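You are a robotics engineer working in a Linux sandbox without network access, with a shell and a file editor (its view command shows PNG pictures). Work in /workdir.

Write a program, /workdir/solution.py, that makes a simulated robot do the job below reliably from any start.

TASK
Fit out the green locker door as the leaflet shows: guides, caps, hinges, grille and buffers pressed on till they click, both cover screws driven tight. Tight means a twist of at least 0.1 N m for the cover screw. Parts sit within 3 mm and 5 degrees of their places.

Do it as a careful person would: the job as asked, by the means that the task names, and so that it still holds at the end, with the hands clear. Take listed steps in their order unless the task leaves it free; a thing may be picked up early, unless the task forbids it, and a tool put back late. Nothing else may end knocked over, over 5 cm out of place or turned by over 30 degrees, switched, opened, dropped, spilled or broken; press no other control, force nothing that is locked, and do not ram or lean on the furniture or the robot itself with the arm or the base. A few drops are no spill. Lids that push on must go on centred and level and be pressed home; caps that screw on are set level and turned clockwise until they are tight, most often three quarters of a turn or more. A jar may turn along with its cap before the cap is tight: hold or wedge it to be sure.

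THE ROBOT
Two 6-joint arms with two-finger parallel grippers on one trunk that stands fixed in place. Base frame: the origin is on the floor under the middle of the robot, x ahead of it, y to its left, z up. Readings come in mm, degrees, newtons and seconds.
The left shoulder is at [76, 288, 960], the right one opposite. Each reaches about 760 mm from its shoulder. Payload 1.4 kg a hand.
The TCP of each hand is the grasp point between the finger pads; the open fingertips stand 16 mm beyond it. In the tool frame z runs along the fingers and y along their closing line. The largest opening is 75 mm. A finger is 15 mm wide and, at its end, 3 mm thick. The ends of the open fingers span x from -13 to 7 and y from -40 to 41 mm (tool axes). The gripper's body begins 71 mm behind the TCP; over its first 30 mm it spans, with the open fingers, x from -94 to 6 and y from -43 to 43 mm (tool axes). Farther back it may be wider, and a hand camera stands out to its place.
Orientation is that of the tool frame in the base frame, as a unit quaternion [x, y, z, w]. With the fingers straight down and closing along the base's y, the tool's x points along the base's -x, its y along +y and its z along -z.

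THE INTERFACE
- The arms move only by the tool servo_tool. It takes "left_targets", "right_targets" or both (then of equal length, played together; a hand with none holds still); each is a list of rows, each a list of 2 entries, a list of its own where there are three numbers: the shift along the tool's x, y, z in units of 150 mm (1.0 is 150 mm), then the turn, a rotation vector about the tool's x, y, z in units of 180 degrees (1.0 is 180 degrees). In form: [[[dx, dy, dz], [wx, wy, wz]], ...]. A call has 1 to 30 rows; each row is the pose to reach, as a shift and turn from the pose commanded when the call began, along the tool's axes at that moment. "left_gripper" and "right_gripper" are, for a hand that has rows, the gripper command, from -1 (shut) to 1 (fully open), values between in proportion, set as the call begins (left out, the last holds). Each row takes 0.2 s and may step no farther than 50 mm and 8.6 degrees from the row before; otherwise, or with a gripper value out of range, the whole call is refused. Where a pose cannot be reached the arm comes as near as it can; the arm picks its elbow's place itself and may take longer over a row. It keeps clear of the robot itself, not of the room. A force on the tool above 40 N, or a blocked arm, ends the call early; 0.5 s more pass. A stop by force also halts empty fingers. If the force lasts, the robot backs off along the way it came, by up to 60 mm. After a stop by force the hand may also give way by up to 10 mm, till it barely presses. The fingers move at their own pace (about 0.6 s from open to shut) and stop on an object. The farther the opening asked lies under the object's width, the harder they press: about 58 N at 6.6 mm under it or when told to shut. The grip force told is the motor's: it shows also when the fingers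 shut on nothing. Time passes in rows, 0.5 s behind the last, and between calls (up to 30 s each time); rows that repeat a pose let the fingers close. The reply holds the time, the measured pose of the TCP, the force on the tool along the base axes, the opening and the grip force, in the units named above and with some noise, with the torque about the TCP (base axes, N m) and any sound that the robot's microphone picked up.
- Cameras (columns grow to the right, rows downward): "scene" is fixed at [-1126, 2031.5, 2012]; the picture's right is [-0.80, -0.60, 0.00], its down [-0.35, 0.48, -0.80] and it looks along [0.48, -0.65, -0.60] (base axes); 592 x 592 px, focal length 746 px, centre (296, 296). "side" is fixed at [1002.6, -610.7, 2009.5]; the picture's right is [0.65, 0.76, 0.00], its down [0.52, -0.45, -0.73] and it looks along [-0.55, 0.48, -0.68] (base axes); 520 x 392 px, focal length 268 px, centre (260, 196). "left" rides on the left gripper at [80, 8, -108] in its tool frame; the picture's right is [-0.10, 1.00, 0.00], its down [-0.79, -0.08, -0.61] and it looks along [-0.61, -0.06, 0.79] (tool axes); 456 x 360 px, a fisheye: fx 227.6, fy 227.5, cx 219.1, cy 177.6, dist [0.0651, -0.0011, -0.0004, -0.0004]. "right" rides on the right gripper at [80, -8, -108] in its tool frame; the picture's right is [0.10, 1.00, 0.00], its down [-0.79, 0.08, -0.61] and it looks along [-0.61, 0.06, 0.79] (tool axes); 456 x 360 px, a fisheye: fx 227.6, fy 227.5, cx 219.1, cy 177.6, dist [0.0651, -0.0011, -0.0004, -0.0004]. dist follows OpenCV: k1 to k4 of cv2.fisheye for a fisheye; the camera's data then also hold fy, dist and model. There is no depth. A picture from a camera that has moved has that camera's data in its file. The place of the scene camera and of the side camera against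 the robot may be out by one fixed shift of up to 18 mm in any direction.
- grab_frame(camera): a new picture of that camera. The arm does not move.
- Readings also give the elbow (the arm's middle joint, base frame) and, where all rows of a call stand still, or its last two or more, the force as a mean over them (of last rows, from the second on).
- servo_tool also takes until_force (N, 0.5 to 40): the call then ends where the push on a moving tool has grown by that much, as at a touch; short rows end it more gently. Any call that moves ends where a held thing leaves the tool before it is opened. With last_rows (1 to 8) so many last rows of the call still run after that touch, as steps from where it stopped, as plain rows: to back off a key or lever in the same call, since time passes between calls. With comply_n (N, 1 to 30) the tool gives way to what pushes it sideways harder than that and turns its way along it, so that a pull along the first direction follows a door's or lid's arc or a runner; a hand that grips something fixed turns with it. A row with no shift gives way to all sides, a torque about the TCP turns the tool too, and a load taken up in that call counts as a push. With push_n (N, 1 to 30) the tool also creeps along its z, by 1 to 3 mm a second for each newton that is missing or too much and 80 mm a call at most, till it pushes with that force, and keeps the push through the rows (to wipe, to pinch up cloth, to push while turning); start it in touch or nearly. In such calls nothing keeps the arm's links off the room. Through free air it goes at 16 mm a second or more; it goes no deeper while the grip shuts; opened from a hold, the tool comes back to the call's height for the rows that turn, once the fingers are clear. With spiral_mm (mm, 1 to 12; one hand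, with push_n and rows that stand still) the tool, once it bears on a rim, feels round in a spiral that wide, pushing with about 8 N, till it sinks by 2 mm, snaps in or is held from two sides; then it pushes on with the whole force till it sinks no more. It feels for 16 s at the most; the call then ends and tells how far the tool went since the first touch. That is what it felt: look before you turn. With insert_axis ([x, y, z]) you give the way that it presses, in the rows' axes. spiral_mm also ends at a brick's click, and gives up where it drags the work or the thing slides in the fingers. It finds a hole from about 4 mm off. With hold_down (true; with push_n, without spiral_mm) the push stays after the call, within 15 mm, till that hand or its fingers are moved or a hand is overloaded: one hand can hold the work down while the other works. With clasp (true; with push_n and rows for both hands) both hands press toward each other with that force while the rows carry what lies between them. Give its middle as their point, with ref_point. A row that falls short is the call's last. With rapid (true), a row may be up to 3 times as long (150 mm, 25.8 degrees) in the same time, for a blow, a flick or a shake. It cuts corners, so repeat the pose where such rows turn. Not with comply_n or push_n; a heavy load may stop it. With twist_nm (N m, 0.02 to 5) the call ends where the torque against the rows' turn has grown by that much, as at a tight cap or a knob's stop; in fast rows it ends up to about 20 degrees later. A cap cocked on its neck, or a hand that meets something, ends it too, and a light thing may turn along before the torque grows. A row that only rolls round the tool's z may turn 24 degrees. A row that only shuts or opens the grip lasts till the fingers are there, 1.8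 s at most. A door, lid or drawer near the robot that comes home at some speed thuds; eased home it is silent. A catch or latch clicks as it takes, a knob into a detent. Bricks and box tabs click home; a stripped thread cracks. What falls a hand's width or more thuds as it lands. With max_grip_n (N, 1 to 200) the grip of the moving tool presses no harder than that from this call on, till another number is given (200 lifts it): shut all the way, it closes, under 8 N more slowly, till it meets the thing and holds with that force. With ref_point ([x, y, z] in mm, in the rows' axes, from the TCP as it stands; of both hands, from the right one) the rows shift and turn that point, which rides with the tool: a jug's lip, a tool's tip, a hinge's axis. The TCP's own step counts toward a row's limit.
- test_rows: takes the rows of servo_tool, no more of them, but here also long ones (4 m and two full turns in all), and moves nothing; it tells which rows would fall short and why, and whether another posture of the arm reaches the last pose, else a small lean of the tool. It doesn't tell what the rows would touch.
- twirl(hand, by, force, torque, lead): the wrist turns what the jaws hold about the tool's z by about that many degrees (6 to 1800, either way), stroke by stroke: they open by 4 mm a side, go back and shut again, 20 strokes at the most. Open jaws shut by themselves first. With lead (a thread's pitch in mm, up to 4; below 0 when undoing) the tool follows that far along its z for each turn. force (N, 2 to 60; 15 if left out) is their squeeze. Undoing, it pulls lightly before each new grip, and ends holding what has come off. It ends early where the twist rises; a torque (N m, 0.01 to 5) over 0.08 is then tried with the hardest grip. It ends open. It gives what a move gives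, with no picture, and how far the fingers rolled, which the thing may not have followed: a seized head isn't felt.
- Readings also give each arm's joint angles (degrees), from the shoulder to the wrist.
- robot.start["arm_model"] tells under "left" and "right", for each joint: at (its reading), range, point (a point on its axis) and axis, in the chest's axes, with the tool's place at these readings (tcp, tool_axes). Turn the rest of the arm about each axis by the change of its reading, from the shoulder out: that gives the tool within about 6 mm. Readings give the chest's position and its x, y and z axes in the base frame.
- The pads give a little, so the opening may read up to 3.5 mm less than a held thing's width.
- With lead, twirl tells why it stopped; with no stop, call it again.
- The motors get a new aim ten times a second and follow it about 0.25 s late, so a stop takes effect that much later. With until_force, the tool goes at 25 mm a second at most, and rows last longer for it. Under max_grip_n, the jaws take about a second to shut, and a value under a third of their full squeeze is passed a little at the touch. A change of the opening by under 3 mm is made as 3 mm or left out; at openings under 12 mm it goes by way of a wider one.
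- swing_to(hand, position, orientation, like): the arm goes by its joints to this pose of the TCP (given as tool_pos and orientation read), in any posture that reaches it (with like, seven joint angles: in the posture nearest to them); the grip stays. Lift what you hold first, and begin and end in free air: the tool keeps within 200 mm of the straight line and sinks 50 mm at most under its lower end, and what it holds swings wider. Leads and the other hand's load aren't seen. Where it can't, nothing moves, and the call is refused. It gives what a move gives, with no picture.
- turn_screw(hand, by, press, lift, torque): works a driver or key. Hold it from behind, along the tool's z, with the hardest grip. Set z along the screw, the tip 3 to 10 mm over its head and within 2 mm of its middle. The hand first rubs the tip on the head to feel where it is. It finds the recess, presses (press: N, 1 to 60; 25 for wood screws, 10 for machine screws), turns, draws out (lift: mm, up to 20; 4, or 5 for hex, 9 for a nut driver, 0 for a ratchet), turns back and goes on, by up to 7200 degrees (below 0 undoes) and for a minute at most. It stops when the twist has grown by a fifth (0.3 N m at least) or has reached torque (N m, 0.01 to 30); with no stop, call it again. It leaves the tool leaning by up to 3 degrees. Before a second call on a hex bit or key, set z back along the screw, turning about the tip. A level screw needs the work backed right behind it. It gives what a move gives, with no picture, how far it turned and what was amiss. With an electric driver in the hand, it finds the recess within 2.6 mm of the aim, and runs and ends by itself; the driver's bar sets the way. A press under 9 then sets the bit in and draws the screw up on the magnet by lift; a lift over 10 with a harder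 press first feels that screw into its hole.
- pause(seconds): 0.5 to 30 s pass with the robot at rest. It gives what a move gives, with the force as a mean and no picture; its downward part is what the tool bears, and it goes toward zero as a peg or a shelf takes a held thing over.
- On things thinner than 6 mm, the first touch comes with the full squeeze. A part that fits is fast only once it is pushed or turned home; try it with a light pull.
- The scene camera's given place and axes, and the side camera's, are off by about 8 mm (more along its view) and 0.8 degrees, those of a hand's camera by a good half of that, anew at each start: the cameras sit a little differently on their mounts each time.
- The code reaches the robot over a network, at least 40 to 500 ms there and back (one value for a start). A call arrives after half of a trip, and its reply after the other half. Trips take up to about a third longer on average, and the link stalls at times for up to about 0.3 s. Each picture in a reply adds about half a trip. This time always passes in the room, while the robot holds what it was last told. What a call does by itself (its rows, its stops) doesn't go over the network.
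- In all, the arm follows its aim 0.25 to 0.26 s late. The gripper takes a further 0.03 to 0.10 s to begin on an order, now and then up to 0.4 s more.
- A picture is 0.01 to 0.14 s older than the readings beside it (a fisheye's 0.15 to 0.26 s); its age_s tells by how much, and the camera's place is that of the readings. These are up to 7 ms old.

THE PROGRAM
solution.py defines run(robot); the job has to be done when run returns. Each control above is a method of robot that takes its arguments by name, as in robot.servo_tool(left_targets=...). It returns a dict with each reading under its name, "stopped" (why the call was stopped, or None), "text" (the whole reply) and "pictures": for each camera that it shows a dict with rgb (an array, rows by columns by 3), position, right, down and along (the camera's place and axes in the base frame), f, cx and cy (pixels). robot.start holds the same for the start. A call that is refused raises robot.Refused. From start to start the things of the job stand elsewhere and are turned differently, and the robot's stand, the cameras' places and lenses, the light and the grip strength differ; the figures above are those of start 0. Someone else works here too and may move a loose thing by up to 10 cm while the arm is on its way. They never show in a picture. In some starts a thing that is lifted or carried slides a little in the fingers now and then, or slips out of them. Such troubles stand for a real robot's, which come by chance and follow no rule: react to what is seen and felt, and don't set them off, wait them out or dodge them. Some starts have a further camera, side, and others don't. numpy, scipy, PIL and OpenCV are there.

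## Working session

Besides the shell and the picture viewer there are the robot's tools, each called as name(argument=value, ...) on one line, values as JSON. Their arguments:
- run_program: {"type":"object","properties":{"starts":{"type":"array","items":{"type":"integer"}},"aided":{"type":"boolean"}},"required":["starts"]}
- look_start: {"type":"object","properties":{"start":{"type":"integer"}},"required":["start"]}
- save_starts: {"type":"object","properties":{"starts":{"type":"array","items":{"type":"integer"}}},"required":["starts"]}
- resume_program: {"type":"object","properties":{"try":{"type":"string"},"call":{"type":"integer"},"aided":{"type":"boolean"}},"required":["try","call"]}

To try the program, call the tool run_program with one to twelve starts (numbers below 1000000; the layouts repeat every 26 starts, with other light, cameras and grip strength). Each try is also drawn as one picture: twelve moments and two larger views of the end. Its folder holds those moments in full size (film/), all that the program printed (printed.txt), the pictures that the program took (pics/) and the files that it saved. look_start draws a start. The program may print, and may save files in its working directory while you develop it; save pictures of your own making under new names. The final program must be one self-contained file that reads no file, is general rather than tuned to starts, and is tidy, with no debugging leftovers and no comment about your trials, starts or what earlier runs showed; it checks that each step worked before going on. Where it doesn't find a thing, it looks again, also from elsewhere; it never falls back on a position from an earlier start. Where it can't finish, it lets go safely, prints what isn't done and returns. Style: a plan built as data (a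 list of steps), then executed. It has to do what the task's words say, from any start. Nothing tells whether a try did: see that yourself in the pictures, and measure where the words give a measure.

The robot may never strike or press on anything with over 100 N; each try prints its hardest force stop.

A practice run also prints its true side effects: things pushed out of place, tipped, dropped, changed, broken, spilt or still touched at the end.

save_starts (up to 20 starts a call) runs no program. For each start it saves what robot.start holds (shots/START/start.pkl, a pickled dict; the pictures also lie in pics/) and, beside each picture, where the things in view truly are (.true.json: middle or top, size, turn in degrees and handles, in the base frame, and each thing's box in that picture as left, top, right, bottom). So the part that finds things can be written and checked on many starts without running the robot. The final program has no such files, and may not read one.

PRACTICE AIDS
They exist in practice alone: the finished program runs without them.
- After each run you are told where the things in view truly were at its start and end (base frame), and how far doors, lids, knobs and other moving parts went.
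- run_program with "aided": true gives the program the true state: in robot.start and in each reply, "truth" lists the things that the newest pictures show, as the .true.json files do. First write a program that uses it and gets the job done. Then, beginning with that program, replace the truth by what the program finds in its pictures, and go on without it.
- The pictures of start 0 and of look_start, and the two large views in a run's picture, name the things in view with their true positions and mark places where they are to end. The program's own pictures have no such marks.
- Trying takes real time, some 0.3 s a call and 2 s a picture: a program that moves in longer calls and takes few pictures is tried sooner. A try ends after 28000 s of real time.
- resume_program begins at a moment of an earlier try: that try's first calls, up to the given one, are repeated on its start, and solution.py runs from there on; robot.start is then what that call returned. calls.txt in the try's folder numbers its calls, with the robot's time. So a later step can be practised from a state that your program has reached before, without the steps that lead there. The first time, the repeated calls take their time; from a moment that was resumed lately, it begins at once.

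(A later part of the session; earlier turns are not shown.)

```bash
cd /workdir; ls; wc -l src/*.py; cat src/76_fitting.py
```

```text
dev
pics
runs
shots
solution.py
src
start0
v
   261 src/10_geometry.py
   116 src/20_models.py
    95 src/25_kinds.py
   229 src/30_vision.py
    76 src/40_kinematics.py
   257 src/50_arm.py
   161 src/60_bench.py
   377 src/64_finding.py
   335 src/66_routes.py
   224 src/70_survey.py
   185 src/74_handling.py
   344 src/76_fitting.py
    73 src/80_plan.py
     2 src/99_debug.py
  2735 total


# ---------------------------------------------------------------- fitting parts

MOVES = 50
# Where fingertips may press on a part, and how far apart.
PRESS_POINTS = {"grille": ((0, 0, 16.2), 26), "hinge": ((-2, 0, 2.5), 0), "stiffener": ((0, 0, 15.7), 14)}
FINGERTIP = np.array([(x, y, 16.7) for x in (-5.5, 6.3) for y in (-2.6, 2.6)])
SQUARE, SCREW_HEAD, THREAD = 8, 10.5, 6
COVER_TOP = FLOOR + 33.6
TWIST = 0.17
# The tries at a seat: how the aim is shifted along the camera's line of sight, and whether the hand then feels around.
PECKS = [(0, False), (0, False), (1, True), (-1, False), (0, True), (1.8, False), (-1.8, False)]


def height(arm, seat):
    """How far the load's centre is above where it would be in the seat."""
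    log("  height", offset(arm.pose @ arm.load.pose, seat))  #DBG
    return carry(arm.pose @ arm.load.pose - seat, arm.load.part.kind.centre)[2]


def riding(seat, host):
    """A seat on a part that can turn in its own, moved along with that part."""
    return shifted(seat, (carry(host.pose @ inverse(host.seat), seat[:3, 3]) - seat[:3, 3]) * (1, 1, 0))


class Fitter(Handler):
    """Carries out the steps of the job."""

    def named(self, name):
        return next(part for part in self.parts if part.kind.name == name)

    def routes(self, step, part, shunned=None, highest=FLOOR):
        return Routes(part.kind, step.goals(), self.arms, Room(self.bodies(part), shunned), highest, step.pressed_in_hand)

    def gather(self, _):
        """Bring far parts nearer, while the empty door lets the hands reach out low over it."""
        for part in [part for part in self.parts if part.kind.pinches and remoteness(self.arms, part.centre) > 10]:
            step = next(step for step in PLAN if step.name == part.kind.name)
            with contextlib.suppress(Trouble):
                self.work(step, part, self.routes(step, part, highest=0), aside=True)

    def fit(self, step):
        """Bring the loose part for which that is easiest to the step's place, and see that it sits there."""
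        loose = [part for part in self.parts if part.kind.name == step.name and not part.fitted] or [self.search(step.name)]
        offers = [(part, self.routes(step, part)) for part in loose]
        self.work(step, *min(offers, key=lambda offer: offer[1].best_pick(offer[0].pose)[0]))

    def work(self, step, part, routes=None, aside=False):
        """Take the next move that the part's state calls for, till it is fitted, or only set aside on the board."""
        routes, presses = routes or self.routes(step, part), 0
        shunned = routes.room.shunned
        for _ in range(MOVES):
            holder, self.attempt = next((arm for arm in self.arms if arm.load), None), None
            try:
                if holder and aside:
                    return self.lay_down(holder, routes.room, routes.any_place(holder))
                if holder:
                    self.deliver(holder, step, routes)
                elif not part.sure:
                    part = self.search(step.name, part)
                elif step.name in PRESS_POINTS and within(part.kind.apart(part.pose, step.seat), *(14, 20) if presses < 4 else (2.3, 3.5)):
                    presses += 1
                    self.press(part, step, shunned, presses > 2)
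                else:
                    presses = 0
                    self.fetch(part, routes)
            except Mishap as mishap:
                log("  MISHAP", mishap)  #DBG
                self.back_off()
                if self.attempt is not None:
                    shunned.append(self.attempt)
                    routes = self.routes(step, part, shunned, routes.highest)
            if part.fitted:
                return None
        raise Trouble(f"the {step.name} does not go home")

    def fetch(self, part, routes):
        """Take a part in the hold that its best route starts with, or else in any way that gets it out, or else shove it."""
        cost, hold, tool = routes.best_pick(part.pose)
        log(" fetch %.1f" % cost, part.centre, describe(routes, hold, tool))  #DBG
        if np.isfinite(cost) and routes.room.wariness(tool) < 1.5:
            arm, grip = divmod(hold, len(routes.grips.poses))
            part.pose = tool @ inverse(routes.grips.poses[grip])
            return self.take(self.arms[arm], part, tool, routes.grips.widths[grip], hold)
        grips = rough_grips(part, self.arms, routes.room)
        if not grips or grips[0][0] > 2.2:
            grips = sorted(grips + [grip for side in BOTH for grip in rough_grips(part, self.arms, routes.room, 2.7 * side)], key=first)
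        log(" rough", [round(each[0], 1) for each in grips[:3]])  #DBG
        pushes = [] if grips and grips[0][0] < 2.2 + 2 * (len(routes.room.shunned) % 3 == 2) else shoves(part, self.arms, routes.room)
        if pushes:
            log(" shove %.1f" % pushes[0][0], pushes[0][1].hand, pushes[0][2][:3, 2], *pushes[0][3:])  #DBG
            self.shove(pushes[0][1], part, *pushes[0][2:])
            return routes.room.shunned.append(self.attempt)
        if not grips:
            raise Trouble(f"no hand can take the {part.kind.name}")
        _, arm, tool, gap = grips[0]
        return self.take(arm, part, tool, gap - 6)

    def deliver(self, arm, step, routes):
        """Bring the load to its place, or lay it down where it can be taken in a better way."""
        pose, goal = (None, None) if arm.load.hold is None else routes.best_place(arm.load.hold)
        log(" deliver", goal, None if pose is None else pose[:3, 3])  #DBG
        if goal is None:
            self.lay_down(arm, routes.room, routes.any_place(arm) if pose is None else pose)
        else:
            self.insert(arm, step, routes.room, pose, goal > 0)

    def insert(self, arm, step, room, seat, leans):
        """Lower the load into its seat, aiming anew while it stands on the rim, and let go. A leaning one is not pressed."""
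        part, load, aim = arm.load.part, arm.load, seat
        rim = part.kind.filling[:, 2].min() - room.tight.clearance(carry(seat, part.kind.filling))
        for tries, (peck, feeling) in enumerate(PECKS):
            view = self.hover(arm, room, aim, rim + (7 if tries else 10))
            if step.on:
                aim = riding(seat, self.track(self.named(step.on), [view]))
            ray, self.attempt = unit(view.camera[:3, 3] - aim[:3, 3]), aim @ inverse(load.pose)
            shift = (rim - 0.7) * Z + peck * unit(ray * (1, 1, 0)) * 0.6 / max(ray[2], 0.35)
            arm.ease_to(shifted(self.attempt, shift), np.clip(part.kind.model.radius, 25, 120))
            if leans and step.framed:
                arm.ease_to(shifted(self.attempt, shift * (1, 1, 0)))
                arm.creep(arm.pose, 2 * unit(seat[:3, 2] * (1, 1, 0)))
            else:
                arm.push(min(step.push, 5), 10)
                self.press_home(arm, step, aim, rim, feeling and strut(arm.pose) < 35, leans)
                arm.push(1, 4)
            if arm.clicked or self.is_down(arm, step, aim, rim):
                self.release(arm)
                return self.inspect(arm, part, step)
        load.hold, part.seen_close = None, False
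        raise Mishap(f"the {step.name} did not find its seat")

    def press_home(self, arm, step, seat, rim, feeling, leans):
        """Push on a load that is not yet home, and feel around for the seat if that is wanted."""
        def short():
            return not arm.clicked and (step.clicks or height(arm, seat) > 1.5)

        def entered():
            return height(arm, seat) < rim - 3 or (step.clicks and rim < 6)

        if short() and feeling and not entered():
            arm.push(8, 10, spiral_mm=8)
        if short() and entered() and not leans:
            centre = carry(arm.load.pose, arm.load.part.kind.centre)
            if step.clicks:
                arm.bear(step.push, centre)
            else:
                arm.push(9)
            if short() and feeling:
                arm.push(8, 10, spiral_mm=4)
            if short() and step.clicks and height(arm, seat) < 2.5:
                arm.bear(step.push + 5, centre)

    def is_down(self, arm, step, seat, rim):
        """Look whether the load is down in its seat, and has not only turned in the fingers.

        If it stands on the rim, that tells how low it hangs, which a picture along the camera's ray does not."""
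        view, kind = self.look(arm), arm.load.part.kind
        above, pose = height(arm, seat), arm.pose @ arm.load.pose
        if step.clicks and abs(above) < 3.3:
            self.find_load(view)
            return within(kind.apart(arm.pose @ arm.load.pose, seat), 4, 7)
        if not step.clicks and above < max(3.3, 0.45 * rim):
            return True
        if abs(rim - above) < rim / (2 if step.clicks else 5):
            ray = unit(view.camera[:3, 3] - carry(pose, kind.centre))
            arm.load.pose = inverse(arm.pose) @ shifted(pose, 0.8 * (rim - above) * ray)
        return False

    def track(self, host, views):
        """Find how far a part has turned in its seat, and take along those that are hooked on it."""
        loads = [(arm.load.part.kind.model, arm.pose @ arm.load.pose) for arm in self.arms if arm.load]
        for scales in ((), (4, 2), (2, 1), (1, 1)):
            others = FURNITURE + self.bodies(host) + loads
            host.pose = fit_body(host.kind.model, host.pose, views, lambda _: others, np.array([0.2, 0.2, 0.02, 0.02, 0.02, 5]), scales)
            for part in self.parts:
                if part.host is host:
                    part.pose = riding(part.seat, host)
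        log("  host", offset(host.pose, host.seat))  #DBG
        [show(self, view, host, "host") for view in views]  #DBG
        return host

    def inspect(self, arm, part, step):
        """Look at a part that has been let go at its place, and note whether it sits there."""
        kind, views = part.kind, [self.look(arm)]
        seat = min((step.seat @ turn for turn in kind.symmetry), key=lambda pose: np.linalg.norm(offset(pose, part.pose)[3:]))
        part.seat, part.host, released = seat, step.on and self.named(step.on), part.pose
        if part.host:
            seat = riding(seat, self.track(part.host, views))
        for _ in range(3):
            evidence = [self.evidence(view, part) for view in views]
            home = refined(kind, seat, evidence, (2, 1, 1), False, 0.12)
            starts = [shifted(seat, 4 * Z), released, *kind.twins(released)[:not arm.clicked]]
            starts += [shifted(seat, (x, 0, 3)) for x in (-6, 6) if step.framed and not arm.clicked]
            free = ranked(refined(kind, pose, evidence, (4, 2, 2, 1, 1), False, 0.6) for pose in starts)[0]
            miss = kind.apart(home.pose, seat)
            sits = home.sharpness > 0.3 and within(miss, 2, 3.5) and (free.score < 1.15 * home.score + 3 or within(kind.apart(free.pose, seat), 2, 3.5))
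            sits = sits or (arm.clicked and (home.sharpness > 0.5 or len(views) > 2 and free.sharpness < home.sharpness + 0.5))
            log("  inspect", sits, arm.clicked, home.info, miss, free.info, kind.apart(free.pose, seat))  #DBG
            show(self, views[-1], home if sits else free, "ok" if sits else "bad")  #DBG
            if sits or len(views) > 2:
                break
            views += self.look_at(carry(seat, kind.centre), views)
        part.pose, part.host = (nudged(seat, miss * LEVEL), part.host) if sits else (free.pose, None)
        part.sure, part.fitted, part.level = sits or free.sharpness > 0.5, sits and (arm.clicked or not step.clicks), False

    def square(self, step):
        """Take the follower by its square and turn it back, if hooking the rods on has turned it."""
        part = self.named(step.name)
        for _ in range(5):
            views = self.look_at(part.centre, [])
            views += self.look_at(part.centre, views)
            turn = offset(part.seat, self.track(part, views).pose) * (0, 0, 0, 0, 0, 1)
            if abs(turn[5]) < 2:
                return
            room = Room(self.bodies(part))
            holds, widths = holds_at(part.kind, [part.pose], self.arms, room, 10), grips_of(part.kind).widths
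            holds = holds.only(widths[holds.holds % len(widths)] == SQUARE)
            if not len(holds.costs):
                break
            arm, tool = self.arms[holds.holds[holds.costs.argmin()] // len(widths)], squared(holds.tools[holds.costs.argmin()])
            self.travel(arm, shifted(tool, HOVER * Z), SQUARE + 8)
            self.look(arm)
            arm.glide(shifted(tool, 7 * Z), 40)
            arm.ease_to(tool)
            with self.pinching(arm, SQUARE, SQUARE + 8):
                arm.glide(nudged(arm.pose, turn, part.centre), 20, still=2)
            part.pose = nudged(part.pose, turn)
            arm.glide(shifted(arm.pose, HOVER * Z), 40)
        raise Trouble("the follower stays turned")

    def fingertips_on(self, part, room):
        """The arm, the pose and the opening with which its fingertips best press on a part."""
        (point, spread), offers = PRESS_POINTS[part.kind.name], []
        for opening in {spread, 0}:
            leans = np.array(list(itertools.product(range(-90, 91, 10), range(0, 54, 3), (0,) if opening else range(-36, 37, 9))))
            tools = np.array([frame(turn=rot(heading * Z) @ rot(roll * X) @ leaning(0, pitch)) for heading, pitch, roll in leans])
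            tips = carry(tools, FINGERTIP)
            lowest = np.exp(-5 * (tips - tips.min(1, keepdims=True))[..., 2:])
            spot = carry(part.pose, point)
            tools[:, :3, 3] = spot - (tips * lowest).sum(1) / lowest.sum(1)
            sagged = np.array([nudged(tool, np.r_[-3 * Z, 10 * np.cross(-Z, tool[:3, :3] @ STRUT)], spot) for tool in tools])
            spare = np.minimum(room.for_rest(tools, opening), room.for_rest(sagged, opening))
            costs = 2 * np.array([reach_cost(arm, tools) for arm in self.arms]) + np.abs(leans) @ (1 / 300, 1 / 300, 1 / 150)
            costs += 0.6 * (strut(tools) / 45) ** 2 + ramp(spare, 8, -2) + 0.3 * (opening < spread) + room.wariness(tools)
            costs += 0.4 * sum(tips < -3 for tips in room.for_tips(tools, opening, reliefs=[room.tight, room.exact.grown(3), room.loose]))
            costs[:, (room.for_tips(tools, opening, reliefs=[room.close])[0] < -3) | (spare < -2)] = np.inf
            hand, best = np.unravel_index(costs.argmin(), costs.shape)
            log("  fingertips %.1f" % costs.min(), "%.0f" % self.arms[hand].reach(tools[best])[1], hand, opening, leans[best], "strut %.0f spare %.0f" % (strut(tools[best]), spare[best]))  #DBG
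            offers.append((costs.min(), self.arms[hand], tools[best], opening))
        if np.isinf(min(offers, key=first)[0]):
            raise Mishap(f"no fingertip reaches the {part.kind.name}")
        return min(offers, key=first)[1:]

    def press(self, part, step, shunned, feeling):
        """Slide a part that lies on its seat into line with the fingertips, and press it home if it was nearly in line."""
        arm, tool, opening = self.fingertips_on(part, Room(self.bodies(), shunned))
        grip = inverse(part.pose) @ tool
        self.travel(arm, shifted(tool, HOVER * Z), opening)
        part.pose = refined(part.kind, part.pose, [self.evidence(self.look(arm), part)], (2, 1, 1), False, 0.15).pose
        arm.glide(shifted(part.pose @ grip, 9 * Z), 40)
        arm.ease_to(shifted(part.pose @ grip, Z))
        arm.clicked, miss = False, part.kind.apart(step.seat, part.pose) * LEVEL
        log("  press", part.kind.apart(step.seat, part.pose))  #DBG
        if not within(part.kind.apart(step.seat, part.pose), 2.3, 3.5):
            if step.framed and angle_between(part.pose[:3, 2], Z) > 3.5 and not feeling:
                miss[:2] += 2.5 * unit(part.pose[:2, 2])
            goal = nudged(arm.pose, 1.1 * miss, part.centre)
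            arm.push(2, 6)
            arm.wipe(goal)
            part.pose = nudged(part.pose, miss / 2, part.centre)
            if feeling and not arm.clicked and strut(arm.pose) < 35:
                arm.push(8, 10, spiral_mm=3)
        if within(miss, 2.5, 4) and not arm.clicked:
            shunned.append(tool)
            arm.bear(step.push + 2 + 5 * feeling, carry(inverse(grip), PRESS_POINTS[step.name][0]))
        part.fitted = arm.clicked
        arm.rise(HOVER * Z)
        self.inspect(arm, part, step)

    def stroke(self, place):
        """The arm and its poses for the longest clockwise stroke with the fingertips on a screw's head."""
        headings, offers = np.arange(150, -151, -7.5), []
        for arm, lean in itertools.product(self.arms, range(0, 36, 5)):
            pad = leaning(0, lean) @ np.array([(0.4 + min(lean, 15) / 5, 0, 15), (6.3, 0, 16.7)]).T
            tool = frame((-pad[0, 0], 0, COVER_TOP + 1.4 - pad[2, 1]), leaning(0, lean))
            tools = np.array([frame(np.multiply(place, (1, 1, 0)), heading * Z) @ tool for heading in headings])
            runs = [list(run) for fine, run in itertools.groupby(range(len(tools)), (arm.reach(tools)[1] > 4).__getitem__) if fine]
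            for run in runs:
                spare = max(0, len(run) - 25) // 2
                offers.append((min(len(run), 25) - lean * 0.4, arm, tools[run[spare:len(run) - spare]]))
        if not offers:
            raise Trouble("no hand reaches a cover screw")
        return max(offers, key=first)[1:]

    def drive(self, step):
        """Turn a screw in between the fingertips, stroke by stroke, till two strokes in a row meet the twist."""
        screw = min((part for part in self.parts if part.seat is not None), key=lambda part: np.linalg.norm(part.seat[:3, 3] - step.seat[:3, 3]))
        arm, tools = self.stroke(step.place)
        self.travel(arm, shifted(tools[0], 16 * Z), 22)
        if self.head_height(arm, screw) is None and not screw.sure:
            self.work(step, self.search(step.name, screw))
            raise Mishap("a cover screw was out of its hole")
        turned, stops = 0, 0
        while stops < 2:
            if turned > 400 * THREAD + 1000:
                raise Mishap("a cover screw does not get tight")
            arm.ease_to(tools[0])
            screw.sure = False
            with self.pinching(arm, SCREW_HEAD, 22):
                screw.sure = True
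                free = arm.follow([arm.joints_for(tool) for tool in tools[1:]], twist_nm=TWIST)
                done = int(np.argmin([np.linalg.norm(offset(tool, arm.pose)[3:]) for tool in tools]))
            turned, stops = turned + max(7.5 * done, 30), 0 if free else 1 + stops * (done < 5)
            log("  stroke", turned, stops, offset(arm.pose, tools[done]))  #DBG
            if stops < 2:
                arm.follow([arm.joints_for(shifted(tool, 2.5 * Z)) for tool in tools[done::-1]], still=3)
                if turned % 900 < 7.5 * len(tools):
                    self.look(arm)
        self.withdraw(arm, 22)
        if self.head_height(arm, screw) != 0 and turned < 330 * THREAD:
            raise Mishap("a cover screw is stuck before it is home")

    def head_height(self, arm, screw):
        """Look how much of a screw's thread is still out. None if the screw is not seen in its hole."""
        evidence = [self.evidence(self.look(arm), screw)]
        heads = {height: judged(screw.kind, shifted(screw.seat, (height - THREAD) * Z), evidence) for height in range(0, THREAD + 1, 2)}
        height = max(heads, key=lambda height: heads[height].score)
        log("  heads", *[head.info for head in heads.values()])  #DBG
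        show(self, evidence[0].view, heads[height], "screw")  #DBG
        screw.pose = heads[height].pose
        return height if heads[height].score > 2 else None

    def finish(self):
        """Lay down what is still held, and take the hands away."""
        for arm in self.arms:
            with contextlib.suppress(Trouble):
                if arm.load:
                    part, arm.load.hold = arm.load.part, None
                    routes = Routes(part.kind, [(part.pose, 0)], self.arms, Room(self.bodies()))
                    self.lay_down(arm, routes.room, routes.any_place(arm))
        for arm in self.arms:
            with contextlib.suppress(Trouble):
                self.park(arm)
```

```bash
cd /workdir; cat src/74_handling.py
```

```text
# ---------------------------------------------------------------- handling parts

HOVER = 28.0
STUCK = 10.5
SLIDE = np.diag([5, 0.8, 5, 3, 15, 3.0]) ** 2


def upward(tool):
    """The way up that keeps the pads in their planes."""
    return unit(Z - tool[:3, 1] * tool[2, 1])


def squeezed(kind, pose, width):
    """The pose of a part in the tool's frame once the pads, this far apart, have squared it."""
    lines = [(angle_between(line, Y), line, carry(pose @ turn, centre))
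             for centre, axis, across, *_ in kind.pinches if abs(across - width) < 2
             for turn in kind.symmetry for line in np.outer(BOTH, (pose @ turn)[:3, :3] @ axis)]
    angle, line, centre = min(lines, key=first, default=(90, None, None))
    return nudged(pose, np.r_[0, -centre[1], 0, rotvec(turn_onto(line, Y))], centre) if angle < 50 else pose


class Handler(Bench):
    """Takes parts up, carries them and lays them down."""

    attempt = None

    def vantage(self, arm, room, part, tool):
        """A pose over the tool's from which the camera has a clear view of a part, and not too flat a one."""
        heights = HOVER + np.array([0, 15, 35, 60])
        poses = np.array([shifted(tool, height * upward(tool)) for height in heights])
        points = carry(part.pose, part.kind.skin[::4])[:, None]
        rays = (poses @ arm.mount)[:, None, None, :3, 3] - points
        clear = (room.exact.clearance(points + rays * np.linspace(0.02, 1, 50)[:, None]) > -1).mean(1)
        steep = np.minimum(unit(rays)[..., 2].mean((1, 2)) / 0.4, 1)
        return poses[np.argmax(clear * steep - heights / 300 - (arm.reach(poses)[1] < 0.5))]

    def recheck(self, arm, part):
        """Look at a part from where the hand is, and make sure that it lies as it was thought to."""
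        evidence = [self.evidence(self.look(arm), part)]
        seen = refined(part.kind, part.pose, evidence, (2, 2, 1, 1), part.level, 0.3)
        twins = [] if part.seen_close else [refined(part.kind, pose, evidence, (2, 1, 1), False, 0.3) for pose in part.kind.twins(seen.pose)]
        part.sure = (seen.sharpness > 0.5 and within(part.kind.apart(seen.pose, part.pose), 4, 8)
                     and all(twin.score < 1.05 * seen.score for twin in twins))
        log("  recheck", part.sure, seen.info, part.kind.apart(seen.pose, part.pose), *[twin.info for twin in twins])  #DBG
        show(self, evidence[0].view, seen, "re")  #DBG
        if not part.sure:
            raise Mishap(f"the {part.kind.name} does not lie as it did")
        part.pose = seen.pose

    def take(self, arm, part, tool, width, hold=None):
        """Come down on a part, shut the fingers on it and lift it. Without a planned hold, any width will do."""
        room, grip, up = Room(self.bodies(part)), inverse(part.pose) @ tool, upward(tool)
        opening, self.attempt = width + 6 if hold is None else room.opening(tool, width), tool
        self.travel(arm, self.vantage(arm, room, part, tool), opening)
        self.recheck(arm, part)
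        tool = part.pose @ grip
        arm.glide(shifted(tool, 7 * up), 40)
        if arm.ease_to(tool, up=up) > 3:
            raise Mishap(f"the hand touched something above the {part.kind.name}")
        if arm.force[2] > TOUCH or room.for_tips(tool, width, reliefs=[room.exact])[0] < 1.5:
            arm.push(1.5, 4)
        part.sure = False
        arm.wait(4, opening=0)
        if arm.gap < 2.5:
            self.withdraw(arm, opening)
            raise Mishap(f"the fingers missed the {part.kind.name}")
        miss, axes = inverse(tool) @ arm.pose, arm.pose[:3, :3]
        doubt = np.diag([0, 0, 0, 1.5, 3, 1.5]) ** 2
        doubt[:3, :3] = axes.T @ np.diag([1.3, 1.3, 0.6]) ** 2 @ axes * np.outer((1, 0.4, 1), (1, 0.4, 1))
        arm.load = Load(part, inverse(grip @ frame(miss[:3, 3] * (1, 0, 1), rotvec(miss) * Y)), doubt, arm.gap + part.kind.give, hold)
        if hold is None or abs(arm.load.width - width) > 2:
            arm.load.pose, arm.load.doubt, arm.load.hold = squeezed(part.kind, arm.load.pose, arm.load.width), 6 * doubt, None
        part.sure, part.fitted, part.host, self.attempt, arm.clicked = True, False, None, None, False
        arm.glide(shifted(arm.pose, HOVER * Z), 40, still=0)
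        if arm.force[2] < -STUCK:
            self.attempt, part.sure = tool, False
            self.withdraw(arm, opening)
            raise Mishap(f"the {part.kind.name} does not come free")

    def shove(self, arm, part, tool, stroke, wipes):
        """Come down beside a part and push it along, or wipe over it where there is no room beside it."""
        self.attempt, before = tool, part.centre
        self.travel(arm, self.vantage(arm, Room(self.bodies(part)), part, tool), 0)
        self.recheck(arm, part)
        tool, part.sure = shifted(tool, (part.centre - before) * (1, 1, 0)), False
        arm.glide(shifted(tool, 7 * Z), 40)
        arm.ease_to(tool)
        if wipes:
            arm.push(2, 5)
            arm.wipe(shifted(arm.pose, stroke))
        else:
            arm.glide(shifted(arm.pose, stroke), 20)
        part.pose = shifted(part.pose, stroke - 5 * unit(stroke))
        arm.rise(HOVER * Z - 4 * unit(stroke))

    def withdraw(self, arm, opening):
        arm.wait(3, opening=opening)
        arm.load = None
        arm.rise(HOVER * upward(arm.pose))

    def release(self, arm):
        arm.load.part.pose, arm.load.part.fitted = arm.pose @ arm.load.pose, arm.clicked
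        self.withdraw(arm, Room(self.bodies()).opening(arm.pose, arm.load.width))

    def find_load(self, view):
        """Find how the part sits in the fingers; it may have slid. False if the picture does not show that."""
        load, evidence = view.arm.load, self.evidence(view)
        kind, guess = load.part.kind, view.pose @ load.pose
        spread = lever(carry(guess, kind.model.middle) - carry(view.pose, 7 * Z), view.pose[:3, :3])
        steady, slid = (judged(kind, fit_body(kind.model, guess, [view], lambda _: evidence.bodies, spread @ doubt @ spread.T, scales), [evidence])
                        for doubt, scales in ((load.doubt, (2, 2, 1, 1)), (SLIDE, (8, 4, 4, 2, 2, 1, 1))))
        best = slid if slid.score > 1.15 * steady.score + 3 or (slid.score > steady.score and slid.sharpness > steady.sharpness + 0.4) else steady
        log("  inhand", best is slid, steady.info, offset(steady.pose, guess), slid.info, offset(slid.pose, guess))  #DBG
        show(self, view, best, "in")  #DBG
        if best.sharpness > 0.3:
            load.pose = inverse(view.pose) @ best.pose
        return best.sharpness > 0.3

    def can_reach(self, arm, room, pose):
        """Whether the hand can bring its load to this pose, as it holds it now."""
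        tool, width = pose @ inverse(arm.load.pose), arm.load.width
        return arm.reach(tool)[1] > -0.5 and room.for_tips(tool, width, reliefs=[room.close])[0] > -2 and room.for_rest(tool, width) > -1

    def hover(self, arm, room, pose, height):
        """Hold the load this high over a pose and look at both. The route is dropped if the load sits badly for it."""
        self.travel(arm, shifted(pose, height * Z) @ inverse(arm.load.pose))
        self.check_grip(arm)
        view = self.look(arm)
        seen = self.find_load(view) or arm.load.part.kind.faint
        if not (seen and self.can_reach(arm, room, pose)) and arm.load.hold is not None:
            arm.load.hold, self.attempt = None, pose @ inverse(arm.load.pose)
            raise Mishap(f"the {arm.load.part.kind.name} sits badly in the fingers")
        return view

    def check_grip(self, arm):
        if arm.gap < 1.5:
            part, part.pose, part.sure = arm.load.part, arm.pose @ arm.load.pose, False
            arm.load = None
            raise Mishap(f"the {part.kind.name} slipped out")

    def lay_down(self, arm, room, pose):
        """Leave the load on the ground at about this pose."""
        part = arm.load.part
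        self.hover(arm, room, pose, 12 - min(0, room.exact.clearance(carry(pose, part.kind.skin))))
        tool = pose @ inverse(arm.load.pose)
        sink = min(room.exact.clearance(carry(pose, part.kind.skin)), room.for_tips(tool, arm.load.width, reliefs=[room.exact])[0])
        arm.glide(shifted(tool, (5 - sink) * Z), 30)
        arm.ease_to(shifted(tool, (-0.7 - sink) * Z))
        self.release(arm)
        part.pose, part.level = GROUND.rested(part.kind, part.pose), True

    def back_off(self):
        """After a mishap, note what has been lost and rise from whatever was touched."""
        for arm in self.arms:
            with contextlib.suppress(Mishap):
                if not arm.parked:
                    if arm.load:
                        arm.wait(3)
                        self.check_grip(arm)
                    if arm.load and arm.clicked:
                        self.release(arm)
                    arm.rise(offset(self.overhead(arm, Room(self.bodies()), arm.pose, arm.gap), arm.pose)[:3])

    def persist(self, action, *arguments):
        """Do something, and begin it again after a mishap."""
        for _ in range(3):
            try:
                return action(*arguments)
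            except Mishap as mishap:
                log("  MISHAP", mishap)  #DBG
                self.back_off()
        return action(*arguments)

    @contextlib.contextmanager
    def pinching(self, arm, width, opening):
        """Shut the fingers on a fixed thing of about this width, and open them again whatever happens."""
        try:
            arm.wait(3, opening=0)
            if abs(arm.gap + 0.8 - width) > 3:
                raise Mishap("the fingers did not meet what they were shut on")
            yield
        finally:
            arm.wait(3, opening=opening)
```

```bash
cd /workdir; cat src/66_routes.py
```

```text
# ---------------------------------------------------------------- grips and routes

ROLL = 5
RELEASE = 3.5
EASY_REACH = 645
TIP_POINTS = GRIPPERS["left"][1].solids[0].edge_points(5) * (1, 1.15, 1) + 2 * Z
HEEL = Solid([(x, y, z) for x, z in ((-48, -29.5), (-58, -39), (-94, -49), (-94, -68), (-48, -68)) for y in (0, 21)])
SHANK_POINTS = np.concatenate([solid.edge_points(12) for solid in (*GRIPPERS["left"][1].solids[1:3], HEEL)])
BODY_POINTS = np.concatenate([box((-94, 6), span(45), (-101, -68.5)).edge_points(16),
                              box((74, 96), span(19), (-126, -104)).edge_points(10)])


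def finger_points(points, *gaps):
    """Points of one finger, on both fingers at these openings."""
    return np.concatenate([(points + Y * np.asarray(gap)[..., None, None] / 2) * (1, side, 1) for gap in gaps for side in BOTH], -2)


class Grips:
    """The ways to hold a kind of part, as poses of the tool in its frame. The pinch lies at one of several places on the pads."""

    def __init__(self, kind):
        rolls = np.array([frame(turn=Y * angle) for angle in range(0, 360, ROLL)])
        ways = [(pinch, side, pad) for pinch in kind.pinches for side in BOTH for pad in pinch.pads]
        poses, costs = [], []
        for pinch, side, (x, z, cost) in ways:
            poses.append(frame(pinch.centre, turn_onto(Y, side * pinch.axis)) @ rolls @ frame((-x, 0, -z)))
            fingers = carry(poses[-1], finger_points(np.r_[TIP_POINTS, SHANK_POINTS], pinch.width + 1.5))
            room = np.minimum(kind.model.distance(fingers).min(1), kind.model.distance(carry(poses[-1], BODY_POINTS)).min(1) - 3)
            deeper = carry(poses[-1], finger_points(TIP_POINTS + 2.5 * Z, pinch.width + 1.5))
            foot_hidden = (poses[-1][:, :3, 3] * poses[-1][:, :3, 0]).sum(1) > 30
            costs.append(np.where(room > 0, pinch.cost + cost + 0.5 * (kind.model.distance(deeper).min(1) < 0) + 0.4 * foot_hidden, np.inf))
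        self.poses, self.costs = np.concatenate(poses), np.concatenate(costs)
        self.axes = np.repeat([pinch.axis for pinch, _, _ in ways], len(rolls), 0)
        self.widths = np.repeat([pinch.width for pinch, _, _ in ways], len(rolls))
        self.ways = ways  #DBG


grips_of = functools.cache(Grips)


class Room:
    """The space that some bodies on the furniture leave for a hand, and the hand's poses that have led to mishaps."""

    def __init__(self, bodies, shunned=None):
        self.exact, self.shunned = copy.deepcopy(GROUND), [] if shunned is None else shunned
        for body in bodies:
            self.exact.add(*body)
        self.close, self.tight, self.loose = (self.exact.grown(margin) for margin in (1, 2, 5))

    def for_tips(self, tools, *gaps, reliefs=None):
        """How far the fingertips could sink from these poses, with a narrow and with a wide berth."""
        tips = carry(tools, finger_points(TIP_POINTS, *gaps).astype(np.float32))
        return [relief.clearance(tips) for relief in reliefs or (self.tight, self.loose)]

    def for_rest(self, tools, gap):
        """How far the rest of the hand could sink."""
        return np.minimum(*(self.loose.clearance(carry(tools, points.astype(np.float32)))
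                            for points in (finger_points(SHANK_POINTS, gap), BODY_POINTS)))

    def cost(self, tools, width):
        opened = min(width + 2 * RELEASE, WIDEST)
        (tips, berth), rest = self.for_tips(tools, width, opened), self.for_rest(tools, opened)
        cost = 0.6 * ramp(tips, 3, -0.5) ** 2 + 0.3 * (berth < -1) + 0.6 * ramp(rest, 12, 2) ** 2
        return np.where((tips > -0.5) & (rest > 2), cost + self.wariness(tools), np.inf)

    def wariness(self, tools):
        return sum(np.exp(-(((tools - pose) / (0.3, 0.3, 0.3, 15)) ** 2).sum((-2, -1))) for pose in self.shunned)

    def opening(self, tool, width):
        """The widest of some openings around this width for which the fingertips have room."""
        openings = [min(width + 2 * slack, WIDEST) for slack in (8, 6, RELEASE)]
        room = [min(self.for_tips(tool, width, (width + each) / 2, each)[0], self.for_rest(tool, each), 1) for each in openings]
        return next(each for each, clear in zip(openings, room) if clear >= room[-1] - 0.3)

    def free_spots(self, width, highest, count=18):
        """Places on the board, or as high up as the door's floor, with this much bare ground around them, the roomiest first."""
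        grid = level_grid(BOARD.low, BOARD.high, 4, 0)
        heights = self.tight.at(grid)
        bare = (cv2.morphologyEx(heights, cv2.MORPH_GRADIENT, np.ones((3, 3))) < 0.5) & (heights > -1) & (heights < highest + 0.2)
        room = cv2.distanceTransform(np.pad(bare, 1).astype(np.uint8), cv2.DIST_L2, 5)[1:-1, 1:-1] * 4 + 4
        spots = []
        while len(spots) < count and room.max() > width:
            spots.append(grid[np.unravel_index(room.argmax(), room.shape)])
            room[np.linalg.norm(grid - spots[-1], axis=-1) < 65] = 0
        return spots


def ramp(values, start, end):
    return np.clip((values - start) / (end - start), 0, 1)


def reach_cost(arm, tools):
    """How awkward it is for the arm to come down on these poses."""
    above = tools.copy()
    above[:, 2, 3] += 30
    margin = np.minimum(arm.reach(tools)[1], arm.reach(above)[1] + 0.5)
    return np.where(margin > 1, 0.6 * ramp(margin, 12, 1) ** 2, np.inf)


@dataclass
class Holds:
    """Ways to have a part in a hand at some places: which place, which arm and grip, the tool's pose and the cost."""
    places: np.ndarray
    holds: np.ndarray
    tools: np.ndarray
    costs: np.ndarray

    @staticmethod
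    def joined(many):
        return Holds(*map(np.concatenate, zip(*(vars(each).values() for each in many))))

    def only(self, chosen):
        return Holds(*(values[chosen] for values in vars(self).values()))


def cheapest(keys, costs, size):
    best = np.full(size, np.inf)
    np.minimum.at(best, keys, costs)
    return best


def holds_at(kind, poses, arms, room, slant):
    """The holds of a part at these poses, with the closing line no steeper than the slant."""
    grips, poses = grips_of(kind), np.reshape(poses, (-1, 1, 4, 4))
    if kind.symmetry is ROUND:
        spins = np.arctan2(poses[:, 0, 2, 1], poses[:, 0, 2, 0]) + np.pi / 2
        poses = poses @ np.reshape([frame(turn=Z * np.degrees(spin)) for spin in spins], poses.shape)
    poses = (poses @ np.array(kind.symmetry)).reshape(-1, 4, 4).astype(np.float32)
    upward, slopes = (poses[:, 2, :3] @ grips.poses[:, :3, k].T.astype(np.float32) for k in (2, 1))
    needed = (np.arange(len(poses)) % len(kind.symmetry) == 0)[:, None] | (grips.axes[:, 2] == 0)
    rows, picks = np.nonzero((upward < -0.55) & (np.abs(slopes) < np.sin(np.radians(slant))) & np.isfinite(grips.costs) & needed)
    tools = poses[rows] @ grips.poses[picks].astype(np.float32)
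    corners = carry(tools, np.array([(6.3, 0, 16.7), (-5.5, 0, 16.7), (96, 0, -104), (-94, 0, -49)], np.float32))
    likely = np.flatnonzero(GROUND.clearance(corners) > -4)
    costs = np.full((len(arms), len(tools)), np.inf)
    costs[:, likely] = [reach_cost(arm, tools[likely]) for arm in arms]
    for width in np.unique(grips.widths):
        mine = np.flatnonzero(np.isfinite(costs).any(0) & (grips.widths[picks] == width))
        for some in np.array_split(mine, 1 + len(mine) // 500):
            costs[:, some] += room.cost(tools[some], width)
    costs += grips.costs[picks] + 0.25 * (upward[rows, picks] + 1) + 1.5 * np.abs(slopes[rows, picks])
    hands, chosen = np.nonzero(np.isfinite(costs))
    return Holds(rows[chosen] // len(kind.symmetry), hands * len(grips.poses) + picks[chosen], tools[chosen], costs[hands, chosen])


class Routes:
    """The cheapest ways to bring a part from any hold to one of its goals, with put-downs on the way where they help."""

    LEG = 1.2

    def __init__(self, kind, goals, arms, room, highest=FLOOR, pressed=False):
        self.kind, self.arms, self.room, self.highest, self.grips = kind, arms, room, highest, grips_of(kind)
        self.size = len(arms) * len(self.grips.poses)
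        self.goals, self.stops, self.spots, self.rests = [pose for pose, _ in goals], None, [], None
        self.ends = holds_at(kind, self.goals, arms, room, 45)
        self.ends.costs += np.array([cost for _, cost in goals])[self.ends.places] + (2.5 if pressed else 0.4) * (strut(self.ends.tools) / 45) ** 2
        self.to_go = cheapest(self.ends.holds, self.ends.costs, self.size)

    def allow_stops(self):
        kind, poses, steadiness = self.kind, [], []
        width = min(kind.model.radius, np.median(kind.model.high - kind.model.low) / 2 + 12)
        self.spots = self.room.free_spots(width, self.highest) or self.room.free_spots(width / 2, self.highest)
        for spot in self.spots:
            for rest, steady in kind.rests:
                for pose in kind.headings(rest, 15) if steady > 10 else ():
                    pose = shifted(pose, spot + Z * self.room.exact.at(spot))
                    points = carry(pose, kind.filling[::7])
                    if np.ptp(self.room.loose.at(points)) < 0.5 and np.ptp(self.room.exact.at(points)) < 0.5:
                        poses.append(pose)
                        steadiness.append(steady)
        picks = holds_at(kind, poses, self.arms, self.room, 37 if kind.name == "hinge" else 12)
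        steady, rolls, drops = np.array(steadiness)[picks.places], 360 // ROLL, []
        for tilt in range(-3, 4):
            drop = picks.only(steady * 0.5 > abs(tilt) * ROLL * (1 + (steady < 15)))
            drop.holds += (drop.holds + tilt) % rolls - drop.holds % rolls
            drop.costs += self.LEG + (3 + 20 * abs(tilt)) / np.array(steadiness)[drop.places] * 0.5
            drops.append(drop.only(np.isfinite(self.grips.costs[drop.holds % len(self.grips.poses)])))
        self.stops, direct = Holds.joined(drops), self.to_go
        for _ in range(5):
            onward = cheapest(picks.places, picks.costs + self.to_go[picks.holds], len(poses))
            self.to_go = np.minimum(direct, cheapest(self.stops.holds, self.stops.costs + onward[self.stops.places], self.size))
        self.stops.costs += onward[self.stops.places]
        self.rests = np.reshape(poses, (-1, 4, 4)), onward

    def best_pick(self, pose):
        """The cost of the best route from this pose, its first hold and the tool's pose for that."""
        picks = holds_at(self.kind, [pose], self.arms, self.room, 37)
        if not len(picks.costs):
            return np.inf, None, None
        if self.stops is None and (picks.costs + self.to_go[picks.holds]).min() > self.LEG + 0.8:
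            self.allow_stops()
        costs = picks.costs + self.to_go[picks.holds]
        return costs.min(), picks.holds[costs.argmin()], squared(picks.tools[costs.argmin()])

    def best_place(self, hold):
        """Where a part in this hold goes next: its pose, and the number of the goal, or None for a put-down."""
        offers = [(each.costs[k], each, k) for each in (self.ends, self.stops) if each is not None
                  for k in np.flatnonzero(each.holds == hold)]
        cost, each, k = min(offers, key=first, default=(np.inf, None, None))
        if np.isinf(cost):
            return None, None
        return squared(each.tools[k]) @ inverse(self.grips.poses[hold % len(self.grips.poses)]), each.places[k] if each is self.ends else None

    def onward_costs(self, poses):
        """The cost of going on after a part is let go in these poses, all over one spot."""
        rests, onward = self.rests
        near = np.linalg.norm(carry(rests, self.kind.centre[None])[:, 0, :2] - carry(poses[0], self.kind.centre)[:2], axis=1) < 5
        turns = (rests[near, None] @ np.array(self.kind.symmetry))[..., :3, :3]
        angles = np.degrees(np.arccos(np.clip((np.einsum("pij,rsij->prs", poses[:, :3, :3], turns).max(2) - 1) / 2, -1, 1)))
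        return np.min(onward[near] + angles / 15, axis=1, initial=10)

    def any_place(self, arm):
        """A pose on free ground in which the hand can leave its load, however it holds it, and from which a route goes on."""
        if self.stops is None:
            self.allow_stops()
        load, kind, room, offers = arm.load, self.kind, self.room, []
        floors = np.array([(rest @ turn)[2, :3] for rest, steadiness in kind.rests for turn in kind.symmetry if steadiness > -1])
        for lean, spot in itertools.product(range(-35, 51, 5), self.spots):
            poses = np.array([frame(turn=leaning(heading, lean)) @ load.pose for heading in range(-150, 151, 15)])
            poses[:, :3, 3] += spot - carry(poses, kind.centre[None])[:, 0]
            points = carry(poses, kind.skin[::3])
            poses[:, 2, 3] -= room.exact.clearance(points)
            tools = poses @ inverse(load.pose)
            drops = np.maximum(0, 0.5 - room.for_tips(tools, load.width, load.width + 2 * RELEASE)[0])
            tools[:, 2, 3] += drops
            tilt = np.degrees(np.arccos(np.clip(floors @ poses[0, 2, :3], -1, 1).max()))
            costs = (reach_cost(arm, tools) + room.cost(tools, load.width) + np.ptp(room.loose.at(points), axis=1)
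                     + drops / 3 + tilt / 25 + abs(lean - 5) / 100 + 0.7 * self.onward_costs(poses))
            offers.append((costs.min(), tools[costs.argmin()] @ load.pose))
        cost, pose = min(offers, key=first, default=(np.inf, None))
        log(" any place %.1f" % cost)  #DBG
        if np.isinf(cost):
            raise Trouble(f"there is no room to lay the {kind.name} down")
        return pose


def on_pads(points, inset):
    """Which points, in the tool's frame, lie between the pads by at least the inset."""
    x, z = points[..., 0], points[..., 2]
    return (x < 6.3 - inset) & (z < 16 - inset) & (z > -12) & (x - z > -21.5 + 1.4 * inset)


def rough_grips(part, arms, room, bias=0):
    """Grips that need not fit a part's faces, for getting it out of a tight place: cost, arm, tool's pose and opening.

    With a bias, one finger comes down close along the part, to get between it and a wall."""
    kind = part.kind
    points = carry(part.pose, kind.filling[np.random.default_rng(0).permutation(len(kind.filling))[:900]]).astype(np.float32)
    found = []
    for heading in range(0, 360, 12):
        ahead, leans = rot(heading * Z)[:, 0], np.array(list(itertools.product(range(-40, 53, 6), range(-28, 29, 7))))
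        turns = np.array([frame(turn=rot(heading * Z) @ rot(roll * X) @ leaning(0, pitch)) for pitch, roll in leans], np.float32)
        for along in np.linspace(-1, 1, 7) * min(0.7 * kind.model.radius, 14):
            tools, middle = turns.copy(), part.centre + along * ahead
            near = points[np.abs((points - middle) @ ahead) < 9]
            if len(near) < 20:
                continue
            tools[:, :3, 3] = middle - tools[:, :3, :3] @ (0, 0, 12)
            across = (near - tools[:, None, :3, 3]) @ tools[:, :3, 1:2]
            tools[:, :3, 3] += tools[:, :3, 1] * ((across.max(1) + across.min(1)) / 2 + bias)
            gaps = np.ptp(across, axis=1)[:, 0] + 6
            sinks = np.minimum(room.for_tips(tools, gaps - 8, gaps, reliefs=[room.exact if bias else room.close])[0] - 0.8, room.for_rest(tools, gaps) - 2)
            tools[:, 2, 3] -= np.minimum(sinks, 3)
            reaches = np.array([reach_cost(arm, tools) for arm in arms])
            for k in np.flatnonzero(np.isfinite(reaches).any(0) & (gaps < WIDEST)):
                local = carry(inverse(tools[k]), points)
                held, around = local[on_pads(local, 1)], local[on_pads(local, -2.5)]
                if len(held) < 15:
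                    continue
                sides = [held[side * held[:, 1] > (side * held[:, 1]).max() - 0.7] for side in BOTH]
                line = sides[0].mean(0) - sides[1].mean(0)
                wedge = max((side * around[:, 1]).max() - (side * held[:, 1]).max() for side in BOTH)
                spare = gaps[k] / 2 - np.abs(around[:, 1]).max()
                cost = (angle_between(line, Y) / 25) ** 2 + (wedge / 1.3) ** 2 + 8 / np.sqrt(len(held)) + abs(leans[k, 1]) / 50 + abs(along) / 30
                if spare + 0.7 * abs(bias) > 1.5 and line[1] > 3:
                    found.append((cost + reaches[:, k].min() + room.wariness(tools[k]), arms[reaches[:, k].argmin()], squared(tools[k]), gaps[k]))
    found = sorted(found, key=first)[:150]
    return sorted(((cost + 0.5 * sum(tips < 0 for tips in room.for_tips(tool, gap, gap + 3)), arm, tool, gap)
                   for cost, arm, tool, gap in found), key=first)


def remoteness(arms, spot):
    """How far a spot lies beyond the easy reach of both arms."""
    return min(np.linalg.norm(arm.outward(spot)) for arm in arms) - EASY_REACH


def easing_shifts(part, arms, room):
    """Free ways along the ground to where a part would be nearer or less hemmed in, each with what it gains."""
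    points, berths = carry(part.pose, part.kind.skin), [room.exact.grown(margin) for margin in (3, 6, 9, 12)]

    def hardship(shift):
        hemmed = sum(np.mean(berth.at(points + shift) > points[:, 2].min() + 3) for berth in berths)
        return max(remoteness(arms, part.centre + shift), 0) / 20 + hemmed + np.linalg.norm(shift) / 250

    for heading in range(0, 360, 20):
        way = rot(heading * Z)[:, 0]
        free = [way * length for length in (10, 25, 60, 120) if GROUND.at(part.centre + way * (length + 14)) >= TABLE
                and room.exact.clearance(points + np.linspace(way * 4, way * length, 12)[:, None]).min() > -2]
        if free:
            shift = min(free, key=hardship)
            yield hardship(0 * Z) - hardship(shift), shift


def shoves(part, arms, room):
    """Ways to shove a part with the shut fingertips: cost, arm, tool's first pose, its stroke, and whether it wipes over the top."""
    points, found = carry(part.pose, part.kind.skin) - part.centre, []
    top, crowded = points[points[:, 2] > points[:, 2].max() - 0.5].mean(0) * (1, 1, 0), copy.deepcopy(room.close)
    crowded.add(*part.body)
    for (gain, shift), arm in itertools.product(list(easing_shifts(part, arms, room)), arms):
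        way, outward = unit(shift), unit(arm.outward(part.centre))
        angles = np.mgrid[-45:46:15, 0:61:4, -90:91:15].reshape(3, -1).T
        turns = turn_onto(X, outward) @ Rotation.from_euler("ZYZ", angles * (1, -1, 1), degrees=True).as_matrix() @ DOWN
        starts = [(((points @ way).min() - gap) * way + beyond * outward, shift + (gap - 3) * way, gap / 40 - beyond / 15)
                  for gap, beyond in itertools.product((5, 9, 13), (0, 4))]
        for spot, stroke, cost in starts + [(top, 12 * way, 0)]:
            tools = np.tile(np.eye(4), (len(turns), 1, 1))
            tools[:, :3, :3] = turns
            tools[:, :3, 3] = part.centre + spot + (points[:, 2].min() + 4) * Z - turns @ (0.4, 0, 15.5)
            near = np.flatnonzero(arm.reach(tools)[1] > 1)[::1 + 4 * (remoteness([arm], part.centre) < 0)]
            if gain <= 0 or not len(near):
                continue
            tools = tools[near]
            later = [frame(stroke * share) @ tools for share in (0, 0.3, 0.6, 1)]
            rise = np.maximum(2 - np.min([room.for_rest(each, 0) for each in later], 0), 1 - room.for_tips(later[-1], 0, reliefs=[room.close])[0])
            start = np.maximum(rise, 1 - room.for_tips(tools, 0, reliefs=[crowded])[0])
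            tools[:, 2, 3] += start
            lifted = (room.for_tips(tools, 0, reliefs=[room.close])[0] < 1.1) & (start > rise + 2)
            costs = (np.maximum(reach_cost(arm, tools), reach_cost(arm, frame(stroke) @ tools)) + room.wariness(tools) - gain + cost
                     + 3 * (np.maximum(rise, 0) / np.ptp(points[:, 2])) ** 2 + np.clip((start - rise) / 2, 0, 1) + (start - rise) / 12
                     + 1.5 * lifted + np.abs(angles[near]) @ (1 / 300, 1 / 200, 1 / 400))
            best = costs.argmin()
            found.append((costs[best], arm, tools[best], stroke, start[best] > rise[best] + 2))
    return sorted((each for each in found if np.isfinite(each[0])), key=first)
```

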